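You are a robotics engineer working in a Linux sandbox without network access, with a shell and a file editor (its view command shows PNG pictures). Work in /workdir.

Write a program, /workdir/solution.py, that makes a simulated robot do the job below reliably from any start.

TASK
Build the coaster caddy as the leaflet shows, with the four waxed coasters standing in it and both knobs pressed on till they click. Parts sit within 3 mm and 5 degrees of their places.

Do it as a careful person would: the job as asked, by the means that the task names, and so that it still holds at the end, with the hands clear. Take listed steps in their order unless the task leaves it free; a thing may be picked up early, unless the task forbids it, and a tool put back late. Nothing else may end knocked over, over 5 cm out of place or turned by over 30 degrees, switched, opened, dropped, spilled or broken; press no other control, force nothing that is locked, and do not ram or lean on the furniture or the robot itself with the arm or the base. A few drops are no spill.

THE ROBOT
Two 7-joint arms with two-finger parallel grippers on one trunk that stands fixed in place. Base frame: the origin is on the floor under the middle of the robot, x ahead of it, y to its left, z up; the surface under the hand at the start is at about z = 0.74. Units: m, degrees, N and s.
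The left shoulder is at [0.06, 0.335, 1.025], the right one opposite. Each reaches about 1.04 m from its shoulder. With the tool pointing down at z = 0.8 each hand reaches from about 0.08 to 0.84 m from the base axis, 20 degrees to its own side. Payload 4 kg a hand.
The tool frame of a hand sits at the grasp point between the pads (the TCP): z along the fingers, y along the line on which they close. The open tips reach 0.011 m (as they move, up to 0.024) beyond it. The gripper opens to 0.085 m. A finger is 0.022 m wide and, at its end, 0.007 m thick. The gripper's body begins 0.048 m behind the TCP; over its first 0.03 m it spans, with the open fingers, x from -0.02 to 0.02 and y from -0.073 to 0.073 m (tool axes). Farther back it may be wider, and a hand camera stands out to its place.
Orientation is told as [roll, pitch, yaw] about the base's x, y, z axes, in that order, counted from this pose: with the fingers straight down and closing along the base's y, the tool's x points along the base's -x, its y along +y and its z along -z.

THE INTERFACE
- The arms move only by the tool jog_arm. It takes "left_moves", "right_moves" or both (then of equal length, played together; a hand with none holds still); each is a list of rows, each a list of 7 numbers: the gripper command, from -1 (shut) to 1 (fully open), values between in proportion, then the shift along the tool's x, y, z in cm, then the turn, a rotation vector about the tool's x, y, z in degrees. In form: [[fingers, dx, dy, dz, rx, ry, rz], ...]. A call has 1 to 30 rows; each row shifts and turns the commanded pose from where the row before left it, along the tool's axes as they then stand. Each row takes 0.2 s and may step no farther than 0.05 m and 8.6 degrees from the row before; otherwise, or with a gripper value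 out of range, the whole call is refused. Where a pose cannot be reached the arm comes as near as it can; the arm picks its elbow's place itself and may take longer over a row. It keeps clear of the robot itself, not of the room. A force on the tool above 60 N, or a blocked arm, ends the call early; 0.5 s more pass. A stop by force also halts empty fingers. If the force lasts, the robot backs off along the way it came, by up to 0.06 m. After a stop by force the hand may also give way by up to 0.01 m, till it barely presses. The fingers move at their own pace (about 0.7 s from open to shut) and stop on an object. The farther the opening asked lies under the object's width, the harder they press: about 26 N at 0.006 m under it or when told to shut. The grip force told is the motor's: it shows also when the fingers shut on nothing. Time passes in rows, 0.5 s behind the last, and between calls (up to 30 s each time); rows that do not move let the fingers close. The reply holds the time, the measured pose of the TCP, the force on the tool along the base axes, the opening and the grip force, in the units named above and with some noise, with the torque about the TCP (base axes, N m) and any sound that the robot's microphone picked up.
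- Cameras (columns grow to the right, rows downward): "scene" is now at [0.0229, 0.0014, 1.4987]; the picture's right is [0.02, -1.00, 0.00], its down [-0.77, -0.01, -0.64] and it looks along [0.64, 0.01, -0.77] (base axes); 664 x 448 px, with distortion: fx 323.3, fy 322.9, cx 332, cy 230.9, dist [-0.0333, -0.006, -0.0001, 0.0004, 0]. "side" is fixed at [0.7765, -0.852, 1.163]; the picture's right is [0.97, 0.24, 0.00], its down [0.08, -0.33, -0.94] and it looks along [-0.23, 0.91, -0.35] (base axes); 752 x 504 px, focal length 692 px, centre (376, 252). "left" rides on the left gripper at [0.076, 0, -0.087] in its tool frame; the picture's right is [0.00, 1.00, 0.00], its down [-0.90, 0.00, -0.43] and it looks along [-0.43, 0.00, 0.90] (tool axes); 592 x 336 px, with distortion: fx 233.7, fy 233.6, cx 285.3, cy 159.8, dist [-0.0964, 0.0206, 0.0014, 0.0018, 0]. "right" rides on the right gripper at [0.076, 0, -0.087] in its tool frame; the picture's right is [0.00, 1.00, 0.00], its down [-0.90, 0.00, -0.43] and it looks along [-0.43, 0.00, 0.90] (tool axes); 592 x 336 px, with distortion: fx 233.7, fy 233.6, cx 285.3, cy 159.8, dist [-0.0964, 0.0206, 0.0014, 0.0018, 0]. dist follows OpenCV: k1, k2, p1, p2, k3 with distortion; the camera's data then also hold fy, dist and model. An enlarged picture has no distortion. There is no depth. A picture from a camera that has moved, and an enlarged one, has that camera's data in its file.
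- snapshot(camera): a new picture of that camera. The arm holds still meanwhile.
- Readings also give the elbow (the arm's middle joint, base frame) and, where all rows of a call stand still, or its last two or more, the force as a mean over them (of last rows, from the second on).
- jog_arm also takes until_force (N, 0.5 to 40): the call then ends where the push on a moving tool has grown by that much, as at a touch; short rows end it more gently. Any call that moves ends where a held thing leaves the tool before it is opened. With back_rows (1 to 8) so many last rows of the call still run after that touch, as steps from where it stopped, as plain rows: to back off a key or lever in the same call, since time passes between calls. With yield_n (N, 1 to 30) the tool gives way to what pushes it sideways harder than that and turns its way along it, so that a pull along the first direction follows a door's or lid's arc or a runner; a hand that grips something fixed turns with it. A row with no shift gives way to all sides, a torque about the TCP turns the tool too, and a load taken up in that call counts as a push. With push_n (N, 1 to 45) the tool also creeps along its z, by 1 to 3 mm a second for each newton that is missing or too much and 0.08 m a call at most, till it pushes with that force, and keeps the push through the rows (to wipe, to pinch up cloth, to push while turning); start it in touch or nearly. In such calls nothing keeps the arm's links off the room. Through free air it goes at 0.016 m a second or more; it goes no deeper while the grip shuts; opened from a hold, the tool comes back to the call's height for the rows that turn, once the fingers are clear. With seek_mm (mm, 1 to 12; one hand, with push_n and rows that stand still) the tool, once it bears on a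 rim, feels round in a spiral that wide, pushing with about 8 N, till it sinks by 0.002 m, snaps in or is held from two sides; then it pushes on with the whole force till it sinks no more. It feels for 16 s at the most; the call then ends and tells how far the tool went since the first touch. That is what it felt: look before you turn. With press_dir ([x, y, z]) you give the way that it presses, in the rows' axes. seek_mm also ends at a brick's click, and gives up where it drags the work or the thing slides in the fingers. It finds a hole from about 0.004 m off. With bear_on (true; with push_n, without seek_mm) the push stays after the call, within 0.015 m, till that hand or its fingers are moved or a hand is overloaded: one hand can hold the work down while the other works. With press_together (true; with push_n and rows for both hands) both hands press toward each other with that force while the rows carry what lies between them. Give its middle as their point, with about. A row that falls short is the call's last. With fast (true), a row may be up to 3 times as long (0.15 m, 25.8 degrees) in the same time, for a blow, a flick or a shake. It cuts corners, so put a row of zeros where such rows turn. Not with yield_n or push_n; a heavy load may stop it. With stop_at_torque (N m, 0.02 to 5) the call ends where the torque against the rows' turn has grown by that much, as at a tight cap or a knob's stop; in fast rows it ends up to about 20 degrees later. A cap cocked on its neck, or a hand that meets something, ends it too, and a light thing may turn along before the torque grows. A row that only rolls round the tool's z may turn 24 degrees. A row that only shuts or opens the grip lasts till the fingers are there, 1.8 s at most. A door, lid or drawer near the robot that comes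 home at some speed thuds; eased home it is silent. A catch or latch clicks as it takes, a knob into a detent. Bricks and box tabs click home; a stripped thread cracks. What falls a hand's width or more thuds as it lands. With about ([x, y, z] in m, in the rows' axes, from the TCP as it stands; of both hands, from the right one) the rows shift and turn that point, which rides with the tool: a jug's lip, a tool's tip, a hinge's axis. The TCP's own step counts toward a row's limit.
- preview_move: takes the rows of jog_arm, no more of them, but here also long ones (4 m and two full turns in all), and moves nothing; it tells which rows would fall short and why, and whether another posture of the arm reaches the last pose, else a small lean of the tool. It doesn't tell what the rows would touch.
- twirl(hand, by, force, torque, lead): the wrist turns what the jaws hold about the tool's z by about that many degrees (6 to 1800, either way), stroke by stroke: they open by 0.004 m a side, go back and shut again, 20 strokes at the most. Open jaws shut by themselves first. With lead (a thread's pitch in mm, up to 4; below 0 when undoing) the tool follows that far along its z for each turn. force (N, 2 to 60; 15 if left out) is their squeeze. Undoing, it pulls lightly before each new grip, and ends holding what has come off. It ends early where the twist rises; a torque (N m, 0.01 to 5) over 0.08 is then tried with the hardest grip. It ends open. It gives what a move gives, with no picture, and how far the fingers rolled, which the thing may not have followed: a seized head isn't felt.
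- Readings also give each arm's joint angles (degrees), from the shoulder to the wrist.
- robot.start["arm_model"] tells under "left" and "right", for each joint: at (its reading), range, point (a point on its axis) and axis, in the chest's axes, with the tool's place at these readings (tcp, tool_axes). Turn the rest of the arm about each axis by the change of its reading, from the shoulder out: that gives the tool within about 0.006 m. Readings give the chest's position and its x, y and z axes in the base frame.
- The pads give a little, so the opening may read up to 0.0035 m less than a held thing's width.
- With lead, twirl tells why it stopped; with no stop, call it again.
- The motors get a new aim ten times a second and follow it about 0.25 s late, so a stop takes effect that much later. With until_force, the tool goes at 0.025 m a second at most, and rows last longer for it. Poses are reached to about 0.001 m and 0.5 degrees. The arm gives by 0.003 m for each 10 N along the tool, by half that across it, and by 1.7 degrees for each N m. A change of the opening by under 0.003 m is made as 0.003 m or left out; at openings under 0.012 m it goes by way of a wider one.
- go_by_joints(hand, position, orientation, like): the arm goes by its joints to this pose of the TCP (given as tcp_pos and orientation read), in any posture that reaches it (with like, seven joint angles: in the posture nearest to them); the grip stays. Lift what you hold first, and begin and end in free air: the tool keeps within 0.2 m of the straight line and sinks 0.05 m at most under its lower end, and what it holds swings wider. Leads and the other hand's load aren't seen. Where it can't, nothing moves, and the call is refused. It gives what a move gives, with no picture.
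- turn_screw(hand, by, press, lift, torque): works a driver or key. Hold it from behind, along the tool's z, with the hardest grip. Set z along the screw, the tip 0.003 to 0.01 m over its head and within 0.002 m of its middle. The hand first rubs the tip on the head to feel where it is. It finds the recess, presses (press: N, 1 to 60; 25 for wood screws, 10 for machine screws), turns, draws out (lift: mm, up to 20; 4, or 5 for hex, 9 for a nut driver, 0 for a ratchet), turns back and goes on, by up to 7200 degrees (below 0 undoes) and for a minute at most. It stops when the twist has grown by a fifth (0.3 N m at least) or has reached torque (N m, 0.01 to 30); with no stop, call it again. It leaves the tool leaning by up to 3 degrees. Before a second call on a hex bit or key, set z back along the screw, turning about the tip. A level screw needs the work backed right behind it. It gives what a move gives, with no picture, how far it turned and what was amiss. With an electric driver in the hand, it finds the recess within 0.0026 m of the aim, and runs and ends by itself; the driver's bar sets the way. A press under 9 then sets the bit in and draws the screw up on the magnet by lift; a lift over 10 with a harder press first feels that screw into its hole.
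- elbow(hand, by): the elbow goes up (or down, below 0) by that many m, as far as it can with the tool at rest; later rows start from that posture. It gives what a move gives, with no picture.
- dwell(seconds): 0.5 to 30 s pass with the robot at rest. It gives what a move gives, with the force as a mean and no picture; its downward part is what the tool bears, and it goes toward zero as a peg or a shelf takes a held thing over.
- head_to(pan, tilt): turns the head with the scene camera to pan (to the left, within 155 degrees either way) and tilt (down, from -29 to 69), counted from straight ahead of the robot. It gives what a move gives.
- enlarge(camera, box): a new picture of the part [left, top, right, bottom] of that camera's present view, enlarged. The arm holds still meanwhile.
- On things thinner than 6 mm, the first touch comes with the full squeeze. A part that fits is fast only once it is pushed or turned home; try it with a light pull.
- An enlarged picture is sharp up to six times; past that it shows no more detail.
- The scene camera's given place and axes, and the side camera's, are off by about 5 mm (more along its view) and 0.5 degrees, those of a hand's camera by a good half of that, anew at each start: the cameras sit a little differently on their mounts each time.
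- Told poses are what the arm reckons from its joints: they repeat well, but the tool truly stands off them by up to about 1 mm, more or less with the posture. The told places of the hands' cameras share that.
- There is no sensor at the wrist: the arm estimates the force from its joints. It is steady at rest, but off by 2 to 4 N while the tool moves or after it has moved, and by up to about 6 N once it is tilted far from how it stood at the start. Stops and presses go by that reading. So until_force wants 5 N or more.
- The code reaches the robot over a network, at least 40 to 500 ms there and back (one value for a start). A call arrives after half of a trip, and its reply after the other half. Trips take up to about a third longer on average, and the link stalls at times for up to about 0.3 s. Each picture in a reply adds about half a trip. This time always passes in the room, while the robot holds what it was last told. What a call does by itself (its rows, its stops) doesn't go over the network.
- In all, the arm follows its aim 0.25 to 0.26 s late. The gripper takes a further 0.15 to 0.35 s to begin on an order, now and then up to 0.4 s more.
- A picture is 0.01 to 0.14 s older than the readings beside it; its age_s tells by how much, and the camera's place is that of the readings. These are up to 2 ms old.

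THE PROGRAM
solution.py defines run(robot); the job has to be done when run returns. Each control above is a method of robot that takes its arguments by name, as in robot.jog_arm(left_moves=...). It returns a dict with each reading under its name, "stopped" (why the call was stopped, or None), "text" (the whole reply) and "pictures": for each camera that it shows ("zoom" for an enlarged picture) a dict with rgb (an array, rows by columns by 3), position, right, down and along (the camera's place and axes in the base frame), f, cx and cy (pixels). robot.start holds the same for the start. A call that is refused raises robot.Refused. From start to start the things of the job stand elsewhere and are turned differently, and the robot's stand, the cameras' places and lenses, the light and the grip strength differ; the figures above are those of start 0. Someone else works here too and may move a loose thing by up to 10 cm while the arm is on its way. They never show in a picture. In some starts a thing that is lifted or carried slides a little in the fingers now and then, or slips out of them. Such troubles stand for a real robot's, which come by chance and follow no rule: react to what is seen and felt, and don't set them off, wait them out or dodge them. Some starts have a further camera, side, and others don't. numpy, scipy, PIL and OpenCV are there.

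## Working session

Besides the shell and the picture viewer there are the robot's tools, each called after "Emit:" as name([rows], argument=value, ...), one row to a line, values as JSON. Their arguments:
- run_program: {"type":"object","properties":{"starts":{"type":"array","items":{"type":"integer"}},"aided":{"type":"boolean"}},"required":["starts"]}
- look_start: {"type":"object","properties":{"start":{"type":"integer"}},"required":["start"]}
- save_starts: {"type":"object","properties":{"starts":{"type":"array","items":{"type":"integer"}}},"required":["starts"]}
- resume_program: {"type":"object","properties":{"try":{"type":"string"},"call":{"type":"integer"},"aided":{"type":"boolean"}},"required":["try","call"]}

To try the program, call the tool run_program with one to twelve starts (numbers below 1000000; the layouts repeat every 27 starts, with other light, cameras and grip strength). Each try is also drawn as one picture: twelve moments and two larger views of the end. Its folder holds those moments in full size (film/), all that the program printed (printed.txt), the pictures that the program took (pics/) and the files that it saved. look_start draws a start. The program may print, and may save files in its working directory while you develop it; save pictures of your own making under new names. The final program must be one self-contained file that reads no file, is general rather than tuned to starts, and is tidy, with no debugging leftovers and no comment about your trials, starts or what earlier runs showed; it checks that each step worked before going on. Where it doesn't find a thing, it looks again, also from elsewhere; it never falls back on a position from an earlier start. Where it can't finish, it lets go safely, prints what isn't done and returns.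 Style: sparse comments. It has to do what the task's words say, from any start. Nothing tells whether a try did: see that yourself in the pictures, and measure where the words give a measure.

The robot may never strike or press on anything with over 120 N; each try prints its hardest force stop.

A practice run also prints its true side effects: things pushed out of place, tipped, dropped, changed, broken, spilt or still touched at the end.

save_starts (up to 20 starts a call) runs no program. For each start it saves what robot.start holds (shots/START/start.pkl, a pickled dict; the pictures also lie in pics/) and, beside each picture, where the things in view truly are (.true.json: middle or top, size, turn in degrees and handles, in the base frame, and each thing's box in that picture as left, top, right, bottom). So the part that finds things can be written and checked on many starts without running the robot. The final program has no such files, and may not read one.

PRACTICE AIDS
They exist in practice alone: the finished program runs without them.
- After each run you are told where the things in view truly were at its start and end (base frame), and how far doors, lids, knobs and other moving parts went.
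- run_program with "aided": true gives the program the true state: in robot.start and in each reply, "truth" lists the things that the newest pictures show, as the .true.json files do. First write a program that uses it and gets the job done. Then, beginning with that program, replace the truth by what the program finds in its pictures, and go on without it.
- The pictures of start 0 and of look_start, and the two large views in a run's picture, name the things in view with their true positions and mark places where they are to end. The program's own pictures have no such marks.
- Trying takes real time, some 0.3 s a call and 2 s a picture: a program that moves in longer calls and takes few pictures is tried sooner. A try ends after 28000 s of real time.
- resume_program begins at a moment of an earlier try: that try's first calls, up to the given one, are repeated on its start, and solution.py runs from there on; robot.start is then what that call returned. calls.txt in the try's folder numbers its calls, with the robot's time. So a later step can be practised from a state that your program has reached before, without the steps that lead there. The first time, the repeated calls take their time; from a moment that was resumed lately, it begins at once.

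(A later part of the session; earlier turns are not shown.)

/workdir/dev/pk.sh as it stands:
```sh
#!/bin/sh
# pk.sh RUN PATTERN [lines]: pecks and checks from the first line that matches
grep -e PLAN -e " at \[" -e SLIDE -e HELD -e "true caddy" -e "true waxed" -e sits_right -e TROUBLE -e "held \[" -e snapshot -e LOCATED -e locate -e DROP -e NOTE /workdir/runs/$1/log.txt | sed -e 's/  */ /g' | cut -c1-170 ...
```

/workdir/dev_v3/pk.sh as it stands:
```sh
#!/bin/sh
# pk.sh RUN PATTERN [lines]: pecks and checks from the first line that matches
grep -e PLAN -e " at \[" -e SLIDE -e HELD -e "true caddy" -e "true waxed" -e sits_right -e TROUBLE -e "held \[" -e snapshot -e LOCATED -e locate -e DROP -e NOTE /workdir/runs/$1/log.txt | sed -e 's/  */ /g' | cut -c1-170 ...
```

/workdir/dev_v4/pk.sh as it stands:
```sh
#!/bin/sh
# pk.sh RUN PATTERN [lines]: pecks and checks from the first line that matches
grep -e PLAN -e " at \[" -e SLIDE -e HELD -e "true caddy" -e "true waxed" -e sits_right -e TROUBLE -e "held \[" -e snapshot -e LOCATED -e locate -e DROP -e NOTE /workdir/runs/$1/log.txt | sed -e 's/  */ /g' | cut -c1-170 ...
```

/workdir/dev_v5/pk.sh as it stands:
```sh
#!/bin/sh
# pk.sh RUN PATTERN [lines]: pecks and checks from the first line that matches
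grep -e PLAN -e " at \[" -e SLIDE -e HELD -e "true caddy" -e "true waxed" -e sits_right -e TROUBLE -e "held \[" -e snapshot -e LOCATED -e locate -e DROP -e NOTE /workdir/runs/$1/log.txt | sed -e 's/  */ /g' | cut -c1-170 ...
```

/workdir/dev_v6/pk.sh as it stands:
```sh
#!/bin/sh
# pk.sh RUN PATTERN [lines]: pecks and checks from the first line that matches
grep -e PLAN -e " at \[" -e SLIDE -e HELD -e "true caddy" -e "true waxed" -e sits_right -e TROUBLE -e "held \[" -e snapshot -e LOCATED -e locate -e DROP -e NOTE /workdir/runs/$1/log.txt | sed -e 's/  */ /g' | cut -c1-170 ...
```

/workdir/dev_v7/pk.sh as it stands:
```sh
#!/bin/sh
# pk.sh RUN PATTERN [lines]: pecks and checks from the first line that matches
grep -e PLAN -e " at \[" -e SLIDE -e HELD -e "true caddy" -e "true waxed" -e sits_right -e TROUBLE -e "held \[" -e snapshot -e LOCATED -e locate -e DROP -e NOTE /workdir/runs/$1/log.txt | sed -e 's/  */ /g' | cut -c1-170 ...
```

```bash
cd /workdir && grep -n "PLAN\|TROUBLE\|LOCATED\|truth" runs/039_start13/log.txt | cut -c1-200 | head; dev/pk.sh 039_start13 "PLAN rail Roll" 28 | cut -c1-200 | grep -v "fit\|preview" | head -24; grep -l "PLAN coaster Roll" runs/*/log.txt; ls tmp/*.py
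```

```text
3: 224 PLAN rail Grip right cost 1.38 part (354.3 -51.6 745.0 | [-90.    0.  -93.9]) grip (-40.0 -21.0 11.0 | [90.  0.  0.]) rock 0 seat False 0.0
41: 282 PLAN rail Grip right cost 0.52 part (289.6 55.8 745.0 | [-90.    0.  -60.1]) grip (0.0 -21.0 11.0 | [90.  0.  0.]) rock 0 seat False 0.0
75: 338 PLAN rail Grip left cost 0.54 part (289.6 55.8 745.0 | [-90.    0.  -60.1]) grip (0.0 -21.0 11.0 | [-90.   0. 180.]) rock 0 seat False 0.0
95: 367 PLAN rail Roll left cost 0.81 part (289.6 55.8 745.0 | [-90.    0.  -60.1]) grip (-35.0 -24.3 21.4 | [-70.   0. 180.]) rock 0 seat False 0.0
142: 433 LOCATED rail True loose [('(267.0 43.7 740.0 | [  0.    0.  -59.5])', array([267. ,  43.7, 751. ]))] fitted 3
143: 433       truth [([0.394, -0.128, 0.787], -99.0, 0), ([0.267, 0.044, 0.751], -60.0, 0)]
146: 439 PLAN rail Grip left cost 0.83 part (267.0 43.7 740.0 | [  0.    0.  -59.5]) grip (0.0 0.0 29.0 | [  0.   0. 180.]) rock 0 seat (0.0 -55.0 16.0 | [  0.   0. 180.]) 0
197: 518 TROUBLE enough
 367 PLAN rail Roll left cost 0.81 part (289.6 55.8 745.0 | [-90. 0. -60.1]) grip (-35.0 -24.3 21.4 | [-70. 0. 180.]) rock 0 seat False 0.0
 372 #195 snapshot left
 407 #216 snapshot left
 416 #223 snapshot left
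 423 #229 snapshot left
 428 #235 snapshot left
 433 locate score 0.20 match 0.70 n 545 (266.9 43.8 738.6 | [ -0.2 0.3 -59.5])
 439 PLAN rail Grip left cost 0.83 part (267.0 43.7 740.0 | [ 0. 0. -59.5]) grip (0.0 0.0 29.0 | [ 0. 0. 180.]) rock 0 seat (0.0 -55.0 16.0 | [ 0. 0. 180.]) 0
 446 #241 snapshot left
 457 #246 snapshot left
 457 NOTE pushes [(-1, '(517.6 -47.8 808.9 | [-0. 12. 81.2])'), (1, '(488.3 -235.7 811.0 | [ 0. 0. 81.2])')]
 473 #251 snapshot left
 473 held [ 1 ] weight 2.08
 473 HELD true-believed [-0.2 -0.1 -2.7] tilt 0 rel [ 0.5 -0.7 -2.7]
[0.35 -0.34] h 14.7 [0.29 0.06] h 2.8 
 517 NOTE touch True
 518 #272 snapshot left
 518 true caddy base [ 0.7 -0.6 -10. ] yaw 179.9 tilt 0
 518 true caddy end piece [66.4 -0.4 71. ] yaw 179.9 tilt 0
 518 true caddy rail [ 0. 55. 27.] yaw 179.9 tilt 0
 518 true caddy end piece [-65.3 0.2 71. ] yaw 179.9 tilt 0
 518 true caddy rail [ 0.1 -55.3 27. ] yaw 179.9 tilt 0
 518 TROUBLE enough
 527 #277 snapshot left
runs/037_start18/log.txt
runs/050_start91/log.txt
tmp/a.py
tmp/a1.py
tmp/a2.py
tmp/a3.py
tmp/b.py
tmp/bias.py
tmp/c1.py
tmp/c2.py
tmp/c3.py
tmp/cases.py
tmp/conf.py
tmp/e.py
tmp/e1.py
tmp/e2.py
tmp/e3.py
tmp/e5.py
tmp/e6.py
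tmp/e7.py
tmp/e_map.py
tmp/ed1.py
tmp/ed2.py
tmp/ed3.py
tmp/ed4.py
tmp/held.py
tmp/held2.py
tmp/held3.py
tmp/js.py
tmp/l1.py
tmp/l2.py
tmp/l3.py
tmp/ld.py
tmp/lie.py
tmp/loc1.py
tmp/m.py
tmp/p2_vision_multi.py
tmp/r1.py
tmp/s1.py
tmp/s2.py
tmp/s3.py
tmp/t1.py
tmp/t2.py
tmp/v1.py
tmp/w.py
tmp/w2.py
tmp/w3.py
tmp/x1.py
```

```bash
cd /workdir && grep -n "STATE" runs/050_start92/log.txt | head -12; cat tmp/e6.py; grep -n "PLAN\|TROUBLE\|LOCATED\|truth\|NOTE home" runs/050_start91/log.txt | cut -c1-250 | sed -n 8,60p
```

```text
7:  25 STATE at call 5
47:  86 STATE at call 28
86: 138 STATE at call 50
137: 228 STATE at call 90
199: 357 STATE at call 143
262: 484 STATE at call 197
325: 628 STATE at call 251
392: 767 STATE at call 309
456: 893 STATE at call 364
476: 955 STATE at call 381
532:1072 STATE at call 430
552:1125 STATE at call 446

_ds = Job.do_step
def _ds2(self, kind):
    if kind in (COASTER, BAR, KNOB): raise Trouble("enough")
    _ds(self, kind)
Job.do_step = _ds2
331: 664 PLAN coaster Grip left cost 4.65 part (537.2 297.0 745.0 | [0.  0.  0.2]) grip (-40.2 0.0 103.6 | [  0. -10.   0.]) rock 0 seat (-39.0 0.0 -14.0 | [  0.   0. -90.]) 2
352: 718 TROUBLE the coaster slipped out
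383: 779 LOCATED coaster True loose [('(408.9 -160.5 749.3 | [ 83.3  -2.8 179.3])', array([ 409.8, -113.3,  754.8]))] fitted 7
384: 779       truth [([0.408, -0.115, 0.754], -1.0, 173), ([0.578, -0.009, 0.793], 11.0, 90), ([0.573, 0.017, 0.793], 11.0, 90), ([0.568, 0.042, 0.793], 11.0, 90), ([0.754, 0.018, 0.873], -90.0, 0)]
386: 815 TROUBLE the coaster can't be reached
413: 898 LOCATED coaster True loose [('(408.4 -161.9 748.5 | [ 82.5   0.3 179.1])', array([ 409.1, -114.8,  754.7]))] fitted 7
414: 898       truth [([0.408, -0.115, 0.754], -1.0, 173), ([0.578, -0.009, 0.793], 11.0, 90), ([0.573, 0.017, 0.793], 11.0, 90), ([0.568, 0.042, 0.793], 11.0, 90), ([0.754, 0.018, 0.873], -90.0, 0)]
416: 928 TROUBLE the coaster can't be reached
444:1029 LOCATED coaster True loose [('(408.4 -161.8 748.3 | [ 82.7   0.2 179. ])', array([ 409.2, -114.7,  754.4]))] fitted 7
445:1029       truth [([0.408, -0.115, 0.754], -1.0, 173), ([0.578, -0.009, 0.793], 11.0, 90), ([0.573, 0.017, 0.793], 11.0, 90), ([0.568, 0.042, 0.793], 11.0, 90), ([0.754, 0.018, 0.873], -90.0, 0)]
447:1074 TROUBLE the coaster can't be reached
474:1153 LOCATED coaster True loose [('(408.1 -161.8 748.2 | [ 82.6   0.2 179. ])', array([ 408.9, -114.7,  754.3]))] fitted 7
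475:1153       truth [([0.408, -0.115, 0.754], -1.0, 173), ([0.578, -0.009, 0.793], 11.0, 90), ([0.573, 0.017, 0.793], 11.0, 90), ([0.568, 0.042, 0.793], 11.0, 90), ([0.754, 0.018, 0.873], -90.0, 0)]
477:1183 TROUBLE the coaster can't be reached
505:1265 LOCATED coaster True loose [('(408.1 -161.8 748.3 | [ 82.6   0.3 179. ])', array([ 408.9, -114.7,  754.4]))] fitted 7
506:1265       truth [([0.408, -0.115, 0.754], -1.0, 173), ([0.578, -0.009, 0.793], 11.0, 90), ([0.573, 0.017, 0.793], 11.0, 90), ([0.568, 0.042, 0.793], 11.0, 90), ([0.754, 0.018, 0.873], -90.0, 0)]
508:1305 TROUBLE the coaster can't be reached
535:1375 LOCATED coaster True loose [('(408.1 -161.8 748.5 | [ 82.7   0.2 178.9])', array([ 408.9, -114.7,  754.6]))] fitted 7
536:1375       truth [([0.408, -0.115, 0.754], -1.0, 173), ([0.578, -0.009, 0.793], 11.0, 90), ([0.573, 0.017, 0.793], 11.0, 90), ([0.568, 0.042, 0.793], 11.0, 90), ([0.754, 0.018, 0.873], -90.0, 0)]
538:1406 TROUBLE the coaster can't be reached
564:1473 LOCATED coaster True loose [('(408.3 -162.0 748.3 | [ 82.7   0.1 179.1])', array([ 409.1, -114.9,  754.4]))] fitted 7
565:1473       truth [([0.408, -0.115, 0.754], -1.0, 173), ([0.578, -0.009, 0.793], 11.0, 90), ([0.573, 0.017, 0.793], 11.0, 90), ([0.568, 0.042, 0.793], 11.0, 90), ([0.754, 0.018, 0.873], -90.0, 0)]
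567:1500 TROUBLE the coaster can't be reached
595:1562 LOCATED coaster True loose [('(408.2 -161.7 748.6 | [-82.6  -0.3  -1. ])', array([ 409. , -114.7,  754.8]))] fitted 7
596:1562       truth [([0.408, -0.115, 0.754], -1.0, 173), ([0.578, -0.009, 0.793], 11.0, 90), ([0.573, 0.017, 0.793], 11.0, 90), ([0.568, 0.042, 0.793], 11.0, 90), ([0.754, 0.018, 0.873], -90.0, 0)]
599:1571 PLAN coaster Drag right cost -0.94 part (408.2 -161.7 748.6 | [-82.6  -0.3  -1. ]) grip (0.0 -23.7 47.5 | [90.  66.8 -0. ]) rock 7 seat False 0.0
646:1662 LOCATED coaster True loose [('(401.0 136.7 748.3 | [ 82.7  -0.1 178.8])', array([402. , 183.8, 754.4]))] fitted 7
647:1662       truth [([0.402, 0.184, 0.754], -1.0, 172), ([0.578, -0.009, 0.793], 11.0, 90), ([0.573, 0.017, 0.793], 11.0, 90), ([0.568, 0.042, 0.793], 11.0, 90), ([0.754, 0.018, 0.873], -90.0, 0)]
650:1669 PLAN coaster Drag left cost -0.96 part (401.0 136.7 748.3 | [ 82.7  -0.1 178.8]) grip (0.0 23.7 47.5 | [-90.  -58.5  -0. ]) rock 7 seat False 0.0
686:1725 LOCATED coaster True loose [('(389.6 138.6 750.8 | [  85.7    2.9 -171.8])', array([382.7, 185.4, 754.4]))] fitted 7
687:1725       truth [([0.383, 0.185, 0.754], -82.0, 174), ([0.578, -0.009, 0.793], 11.0, 90), ([0.573, 0.017, 0.793], 11.0, 90), ([0.568, 0.042, 0.793], 11.0, 90), ([0.754, 0.018, 0.873], -90.0, 0)]
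693:1735 PLAN coaster Roll right cost 3.11 part (389.6 138.6 750.8 | [  85.7    2.9 -171.8]) grip (0.0 16.8 58.8 | [  82.8    0.  -180. ]) rock 0 seat False 0.0
747:1828 LOCATED coaster True loose [('(391.1 133.5 751.0 | [-85.6  -3.3   8.4])', array([384. , 180.3, 754.6]))] fitted 7
748:1828       truth [([0.383, 0.181, 0.754], -81.0, 175), ([0.578, -0.009, 0.793], 11.0, 90), ([0.573, 0.017, 0.793], 11.0, 90), ([0.568, 0.042, 0.793], 11.0, 90), ([0.754, 0.018, 0.873], -90.0, 0)]
754:1839 PLAN coaster Roll right cost 0.53 part (391.1 133.5 751.0 | [-85.6  -3.3   8.4]) grip (-0.0 -16.8 58.8 | [82.8  0.   0. ]) rock 0 seat False 0.0
805:1920 LOCATED coaster True loose [('(430.7 183.9 747.5 | [ 90.    0.  -81.5])', array([383.7, 176.9, 747.5]))] fitted 7
806:1920       truth [([0.384, 0.177, 0.747], -82.0, 180), ([0.578, -0.009, 0.793], 11.0, 90), ([0.573, 0.017, 0.793], 11.0, 90), ([0.568, 0.042, 0.793], 11.0, 90), ([0.754, 0.018, 0.873], -90.0, 0)]
814:1932 PLAN coaster Roll left cost 0.63 part (430.7 183.9 747.5 | [ 90.    0.  -81.5]) grip (11.3 16.8 27.5 | [-97.2 -90.    0. ]) rock 0 seat False 0.0
861:2002 LOCATED coaster True loose [('(428.9 189.4 747.5 | [ 90.    0.  -81.7])', array([381.9, 182.5, 747.5]))] fitted 7
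862:2002       truth [([0.382, 0.183, 0.747], -82.0, 180), ([0.578, -0.009, 0.793], 11.0, 90), ([0.573, 0.017, 0.793], 11.0, 90), ([0.568, 0.042, 0.793], 11.0, 90), ([0.754, 0.018, 0.873], -90.0, 0)]
870:2015 PLAN coaster Roll right cost 0.70 part (428.9 189.4 747.5 | [ 90.    0.  -81.7]) grip (-11.3 16.8 47.5 | [-97.2  90.    0. ]) rock 0 seat False 0.0
916:2093 NOTE home left [14.1, 15.6, -1.2, 70.8, 0.5, 93.9, 14.7] None (469.9 219.6 1140.6 | [180.    0.3 -30. ])
926:2104 LOCATED coaster True loose [('(335.2 167.5 747.5 | [90.  -0.  98.6])', array([382.2, 174.6, 747.5]))] fitted 7
927:2104       truth []
935:2117 PLAN coaster Roll right cost 0.70 part (335.2 167.5 747.5 | [90.  -0.  98.6]) grip (11.3 16.8 47.5 | [-97.2 -90.    0. ]) rock 0 seat False 0.0
```

```bash
cd /workdir; cp -r dev dev_v8; ls; wc -l dev/p*.py; cat dev/p1_geom.py
```

```text
__pycache__
dev
dev_v1
dev_v2
dev_v3
dev_v4
dev_v5
dev_v6
dev_v7
dev_v8
mk.sh
pics
runs
shots
solution.py
start0
tmp
   349 dev/p1_geom.py
   434 dev/p2_vision.py
   266 dev/p3_arm.py
   376 dev/p4_kit.py
   705 dev/p5_job.py
    46 dev/plan_test.py
  2176 total
"""Builds the coaster caddy: end pieces, rails, coasters, handle bar, knobs.

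Parts are found by fitting their edges to pictures. Lengths are in m and angles in
degrees; only the drawings of the kit and of the hand are in mm.
"""
from dataclasses import dataclass, field, replace
from functools import cached_property, lru_cache, partial
from itertools import product

import cv2
import numpy as np
from scipy import ndimage, sparse
from scipy.spatial import ConvexHull
from scipy.spatial.transform import Rotation

MM = 1e-3
TABLE = 0.74
DOWN = np.diag([-1.0, 1.0, -1.0, 1.0])
UP = np.array([0.0, 0.0, 1.0])
RANDOM = np.random.default_rng(0)


class Trouble(Exception):
    """A step didn't work."""


class Lost(Trouble):
    """A part was looked for everywhere in vain."""


# ---------------------------------------------------------------- poses

def pose(p=(0, 0, 0), yaw=0.0, pitch=0.0, roll=0.0):
    T = np.eye(4)
    T[:3, :3] = Rotation.from_euler("xyz", [roll, pitch, yaw], degrees=True).as_matrix()
    T[:3, 3] = p
    return T


def twist(v):
    """The pose for a shift (m) and a rotation vector (radians)."""
    T = np.eye(4)
    T[:3, :3] = Rotation.from_rotvec(v[3:]).as_matrix()
    T[:3, 3] = v[:3]
    return T


def untwist(T):
    return np.r_[T[:3, 3], Rotation.from_matrix(T[:3, :3]).as_rotvec()]


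def inverse(T):
    return np.linalg.inv(T)


def apply(T, points):
    return np.asarray(points, float) @ T[:3, :3].T + T[:3, 3]


def shifted(T, by):
    T = T.copy()
    T[:3, 3] += by
    return T


def raised(T, by):
    return shifted(T, by * UP)


def turning(a, b):
    """The least turn that takes one direction to another."""
    axis = np.cross(a, b)
    return twist(np.r_[0, 0, 0, unit(axis) * np.arctan2(norm(axis), np.dot(a, b))])


def heading(T):
    return np.degrees(np.arctan2(-T[0, 1], T[1, 1]))


def wrap(angle):
    return (angle + 180) % 360 - 180


def norm(v):
    return np.linalg.norm(v, axis=-1)


def unit(v):
    return v / np.maximum(norm(v), 1e-12)[..., None]


def gap(A, B):
    """Distance and angle between two poses."""
    v = untwist(inverse(A) @ B)
    return norm(v[:3]), np.degrees(norm(v[3:]))


# ---------------------------------------------------------------- shapes

EDGE = np.dtype([("at", float, 3), ("along", float, 3), ("n1", float, 3), ("n2", float, 3),
                 ("bevel", float), ("smooth", bool), ("share", float)])


class Solid:
    """A convex body: its planes, and points along its edges."""

    def __init__(self, planes, wire):
        self.planes, self.wire = planes, wire
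        self.centre = (wire.min(0) + wire.max(0)) / 2
        self.radius = norm(wire - self.centre).max()

    @classmethod
    def around(cls, corners):
        points = np.asarray(corners, float) * MM
        hull = ConvexHull(points)
        wire = [points[hull.vertices]]
        for a, b, _, _ in hull_edges(hull):
            wire.append(np.linspace(a, b, int(norm(b - a) / 0.006) + 2)[1:-1])
        return cls(np.unique(hull.equations.round(7), axis=0), np.vstack(wire))

    def moved(self, T):
        normals = self.planes[:, :3] @ T[:3, :3].T
        return Solid(np.c_[normals, self.planes[:, 3] - normals @ T[:3, 3]], apply(T, self.wire))

    def distance(self, points):
        return (points @ self.planes[:, :3].T + self.planes[:, 3]).max(1)

    def hides(self, points, eye):
        near = points @ self.planes[:, :3].T + self.planes[:, 3]
        far = self.planes[:, :3] @ eye + self.planes[:, 3]
        with np.errstate(divide="ignore", invalid="ignore"):
            cross = near / (near - far)
        enter = np.where(near > 0, np.where(far < 0, cross, 2.0), 0.0).max(1)
        leave = np.where((near <= 0) & (far > 0), cross, 1.0).min(1)
        return enter < leave


def hull_edges(hull):
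    for i, face in enumerate(hull.simplices):
        for k, j in enumerate(hull.neighbors[i]):
            n1, n2 = hull.equations[i, :3], hull.equations[j, :3]
            if j > i and n1 @ n2 < 0.99999:
                a, b = hull.points[np.delete(face, k)]
                yield a, b, n1, n2


def edge(a, b, n1, n2, bevel=0.0, smooth=False):
    length = norm(b - a)
    count = max(1, int(length / 0.004))
    marks = np.zeros(count, EDGE)
    marks["at"] = a + np.outer((np.arange(count) + 0.5) / count, b - a)
    marks["along"], marks["n1"], marks["n2"] = (b - a) / length, n1, n2
    marks["bevel"], marks["smooth"] = bevel * MM, smooth
    marks["share"] = min(1.0, length / 0.004) / np.sqrt(count)
    return marks


class Shape:
    """Solids, which hide and obstruct, and marks along the edges that show in pictures."""

    def __init__(self, solids=(), marks=()):
        self.solids = list(solids)
        self.marks = np.concatenate([np.zeros(0, EDGE), *marks])

    def __add__(self, other):
        return Shape(self.solids + other.solids, [self.marks, other.marks])

    def moved(self, T):
        marks = self.marks.copy()
        marks["at"] = apply(T, marks["at"])
        for name in ("along", "n1", "n2"):
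            marks[name] = marks[name] @ T[:3, :3].T
        return Shape([s.moved(T) for s in self.solids], [marks])

    def points(self):
        return np.vstack([s.wire for s in self.solids])

    def distance(self, points):
        return np.min([s.distance(points) for s in self.solids], 0)

    def middle(self):
        return (self.points().min(0) + self.points().max(0)) / 2

    def reach(self):
        return norm(self.points() - self.middle()).max()

    def apart(self, A, B):
        """The farthest that one of its points moves between two poses."""
        return norm(apply(A, self.points()) - apply(B, self.points())).max()


def lift_outline(outline, level, axis):
    return np.insert(np.asarray(outline, float), axis, level, axis=1)


def slab(outline, lo, hi, axis=2):
    corners = np.vstack([lift_outline(outline, lo, axis), lift_outline(outline, hi, axis)])
    return Shape([Solid.around(corners)])


def rims(outline, lo, hi, axis=2, bevel=0.6, hole=False):
    """The edges of an anticlockwise outline drawn out from lo to hi, or the mouth of a hole."""
    flat = np.asarray(outline, float)
    run = unit(np.roll(flat, -1, 0) - flat)
    out = lift_outline(run[:, ::-1] * [1, -1], 0, axis) * (-1 if hole else 1)
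    low, high = (lift_outline(flat, level, axis) * MM for level in (lo, hi))
    cap, marks = np.eye(3)[axis], []
    for i in range(len(flat)):
        marks.append(edge(high[i], high[(i + 1) % len(flat)], cap, out[i], bevel))
        if hole:
            continue
        marks.append(edge(low[i], low[(i + 1) % len(flat)], -cap, out[i], bevel))
        if run[i - 1, 0] * run[i, 1] > run[i - 1, 1] * run[i, 0]:
            marks.append(edge(low[i], high[i], out[i - 1], out[i], smooth=out[i - 1] @ out[i] > 0.8))
    return Shape(marks=marks)


def prism(outline, lo, hi, axis=2, bevel=0.6):
    return slab(outline, lo, hi, axis) + rims(outline, lo, hi, axis, bevel)


def rectangle(x0, x1, y0, y1):
    return [(x0, y0), (x1, y0), (x1, y1), (x0, y1)]


def circle(radius, x=0.0, sides=16):
    turn = np.arange(sides) * 2 * np.pi / sides
    return np.c_[x + radius * np.cos(turn), radius * np.sin(turn)]


def rounded(half_x, half_y, radius):
    return [(sx * (half_x - radius) + radius * np.cos(a), sy * (half_y - radius) + radius * np.sin(a))
            for k, (sx, sy) in enumerate([(1, 1), (-1, 1), (-1, -1), (1, -1)])
            for a in np.radians(90 * k + np.array([0, 30, 60, 90]))]


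def mirrored(half):
    return half + [(-x, z) for x, z in reversed(half)]


def lathe(profile):
    corners = np.vstack([lift_outline(circle(r), z, 2) for r, z in profile])
    marks = [edge(*e, smooth=True) for e in hull_edges(ConvexHull(corners * MM))]
    return Shape([Solid.around(corners)], marks)


def column(place, radius, top):
    return slab(circle(radius / MM), 0, top / MM).moved(pose((*place[:2], 0)))


def total(shapes):
    return sum(shapes, Shape())


def clearance(one, other, limit=0.03):
    """The least distance between two shapes, told only up to the limit."""
    if not one.solids or not other.solids:
        return limit
    centres = [np.array([s.centre for s in shape.solids]) for shape in (one, other)]
    radii = [np.array([s.radius for s in shape.solids]) for shape in (one, other)]
    bound = norm(centres[0][:, None] - centres[1]) - radii[0][:, None] - radii[1]
    for i, j in zip(*np.nonzero(bound < limit)):
        a, b = one.solids[i], other.solids[j]
        if b.distance(a.centre[None])[0] - a.radius < limit:
            limit = min(limit, a.distance(b.wire).min(), b.distance(a.wire).min())
    return limit


# ---------------------------------------------------------------- the kit
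# Each part has x along its length, y through its gripped width and z up.

def draw_base():
    pockets = [rectangle(x - 8, x + 8, -48.1, 48.1) for x in (-39, -13, 13, 39)]
    pockets += [rectangle(x - 6.4, x + 6.4, -25.4, 25.4) for x in (-66, 66)]
    return prism(rounded(86, 68, 5), -20, 0) + total(rims(p, 0, 0, bevel=1.1, hole=True) for p in pockets)


def draw_end():
    side = [(25, -13.5), (25, 0), (67, 0), (67, 36), (60.5, 36), (60.5, 24), (49.5, 24), (49.5, 36),
            (43.5, 42), (15, 112), (15, 132)]
    pieces = [rectangle(-25, 25, -13.5, 0), rectangle(-67, 67, 0, 24), rectangle(60.5, 67, 24, 36),
              rectangle(-67, -60.5, 24, 36), mirrored(side[6:9]), mirrored(side[8:10]), mirrored(side[9:])]
    peg = lathe([(4.5, 132), (4.5, 153), (3.5, 154)])
    return total(slab(p, -6, 6, 1) for p in pieces) + rims(mirrored(side), -6, 6, 1) + peg


def draw_rail():
    side = [(59.5, 0), (59.5, 8), (72.5, 8), (72.5, 0), (84, 0), (84, 22)]
    return slab(rectangle(-84, 84, 0, 22), -5, 5, 1) + rims(mirrored(side), -5, 5, 1)


def draw_coaster():
    wood = prism(rectangle(-47.5, 47.5, 0, 95), -7.5, 4.5, 1, 0.8)
    cork = prism(rectangle(-46.5, 46.5, 1, 94), 4.5, 7.5, 1, 0.0)
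    shape = wood + cork
    return Shape(shape.solids, [shape.marks[abs(shape.marks["at"][:, 1] - 0.0045) > 1e-6]])


def draw_bar():
    holes = [rims(circle(5, x, 12), 12, 12, bevel=0.8, hole=True) for x in (-66, 66)]
    return prism(rounded(82, 13, 8), 0, 12) + total(holes)


SHAPES = {"base": draw_base(), "end piece": draw_end(), "rail": draw_rail(), "coaster": draw_coaster(),
          "handle bar": draw_bar(), "knob": lathe([(10, 0), (10, 16), (8, 20), (4, 22)]),
          "rack": prism(rounded(57, 89, 5), -20, 0), "stand": prism(rounded(57, 51, 5), -20, 0),
          "leaflet": prism([(0, 0), (193, 0), (134, 265)], -210, 210, 0, 0.0)}


def finger_length(opening):
    """How far the tips reach beyond the TCP."""
    return np.sqrt(0.057 ** 2 - (opening / 2 - 0.0063) ** 2) - 0.033


@lru_cache(maxsize=None)
def draw_hand(opening):
    """The gripper, its camera and the wrist in the tool frame, at an opening in whole mm."""
    y, z = opening / 2, finger_length(opening * MM) / MM - 24
    pivot = np.array([57 + opening * 0.12, -66 - opening * 0.2])
    outlines = [(11, rectangle(y, y + 6.5, z - 13.5, z + 24)),
                (7.5, [(y, z - 20), (y + 13, z - 20), (y + 13, z + 12), (y + 11, z + 17.5), (y, z + 17.5)]),
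                (13.5, [(y + 1, z - 17), (y + 15, z - 16), (y + 31, z - 22), (y + 28, z - 33), (y + 1, z - 30)]),
                (19.5, [(y + 1, z - 24), (y + 13, z - 24), (19, -84), (7, -84)]),
                (17, [(y + 20, z - 30), (y + 31, z - 24), pivot + (7, 0), pivot + (0, -7), (35, -82), (33, -60)])]
    parts = [slab(np.array(o, float) * [side, 1], -half, half, 0) for side in (1, -1) for half, o in outlines]
    camera = [(65, -93), (87, -83), (98, -106), (77, -116)]
    parts += [slab(mirrored([(19, -49), (42, -80), (38, -102)]), -17, 17, 0),
              slab(circle(39, sides=8), -160, -100), slab(circle(48, sides=8), -330, -160),
              slab(rectangle(-55, -30, -14, 14), -121, -83), slab(rectangle(20, 82, -46, 46), -185, -150),
              slab(camera, -14, 14, 1), slab([(38, -120), (75, -103), (77, -112), (38, -129)], -6, 6, 1)]
    return total(parts)


def hand_shape(opening):
    return draw_hand(int(round(opening / MM)))


def finger_shape(opening):
    return Shape(hand_shape(opening).solids[:10])


def draw_pads():
    """The edges of the fully open pads that the hand's camera sees best."""
    outline = [(-11, -26.5), (11, -26.5), (11, 8.5), (8.5, 11), (-8.5, 11), (-11, 8.5)]
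    pads = total(prism(outline, lo, lo + 5.2, 1, 0.0) for lo in (43.8, -49))
    rubber = total(prism(outline, lo, lo + 1.3, 1, 0.0) for lo in (42.5, -43.8))
    x, y, z = rubber.marks["at"].T / MM
    grey, dark = pads.marks["at"][:, 0] > 10.9 * MM, (abs(y) < 42.6) & (z > -14) & (x < 8.5)
    return Shape(pads.solids + rubber.solids, [pads.marks[grey], rubber.marks[dark]])
```

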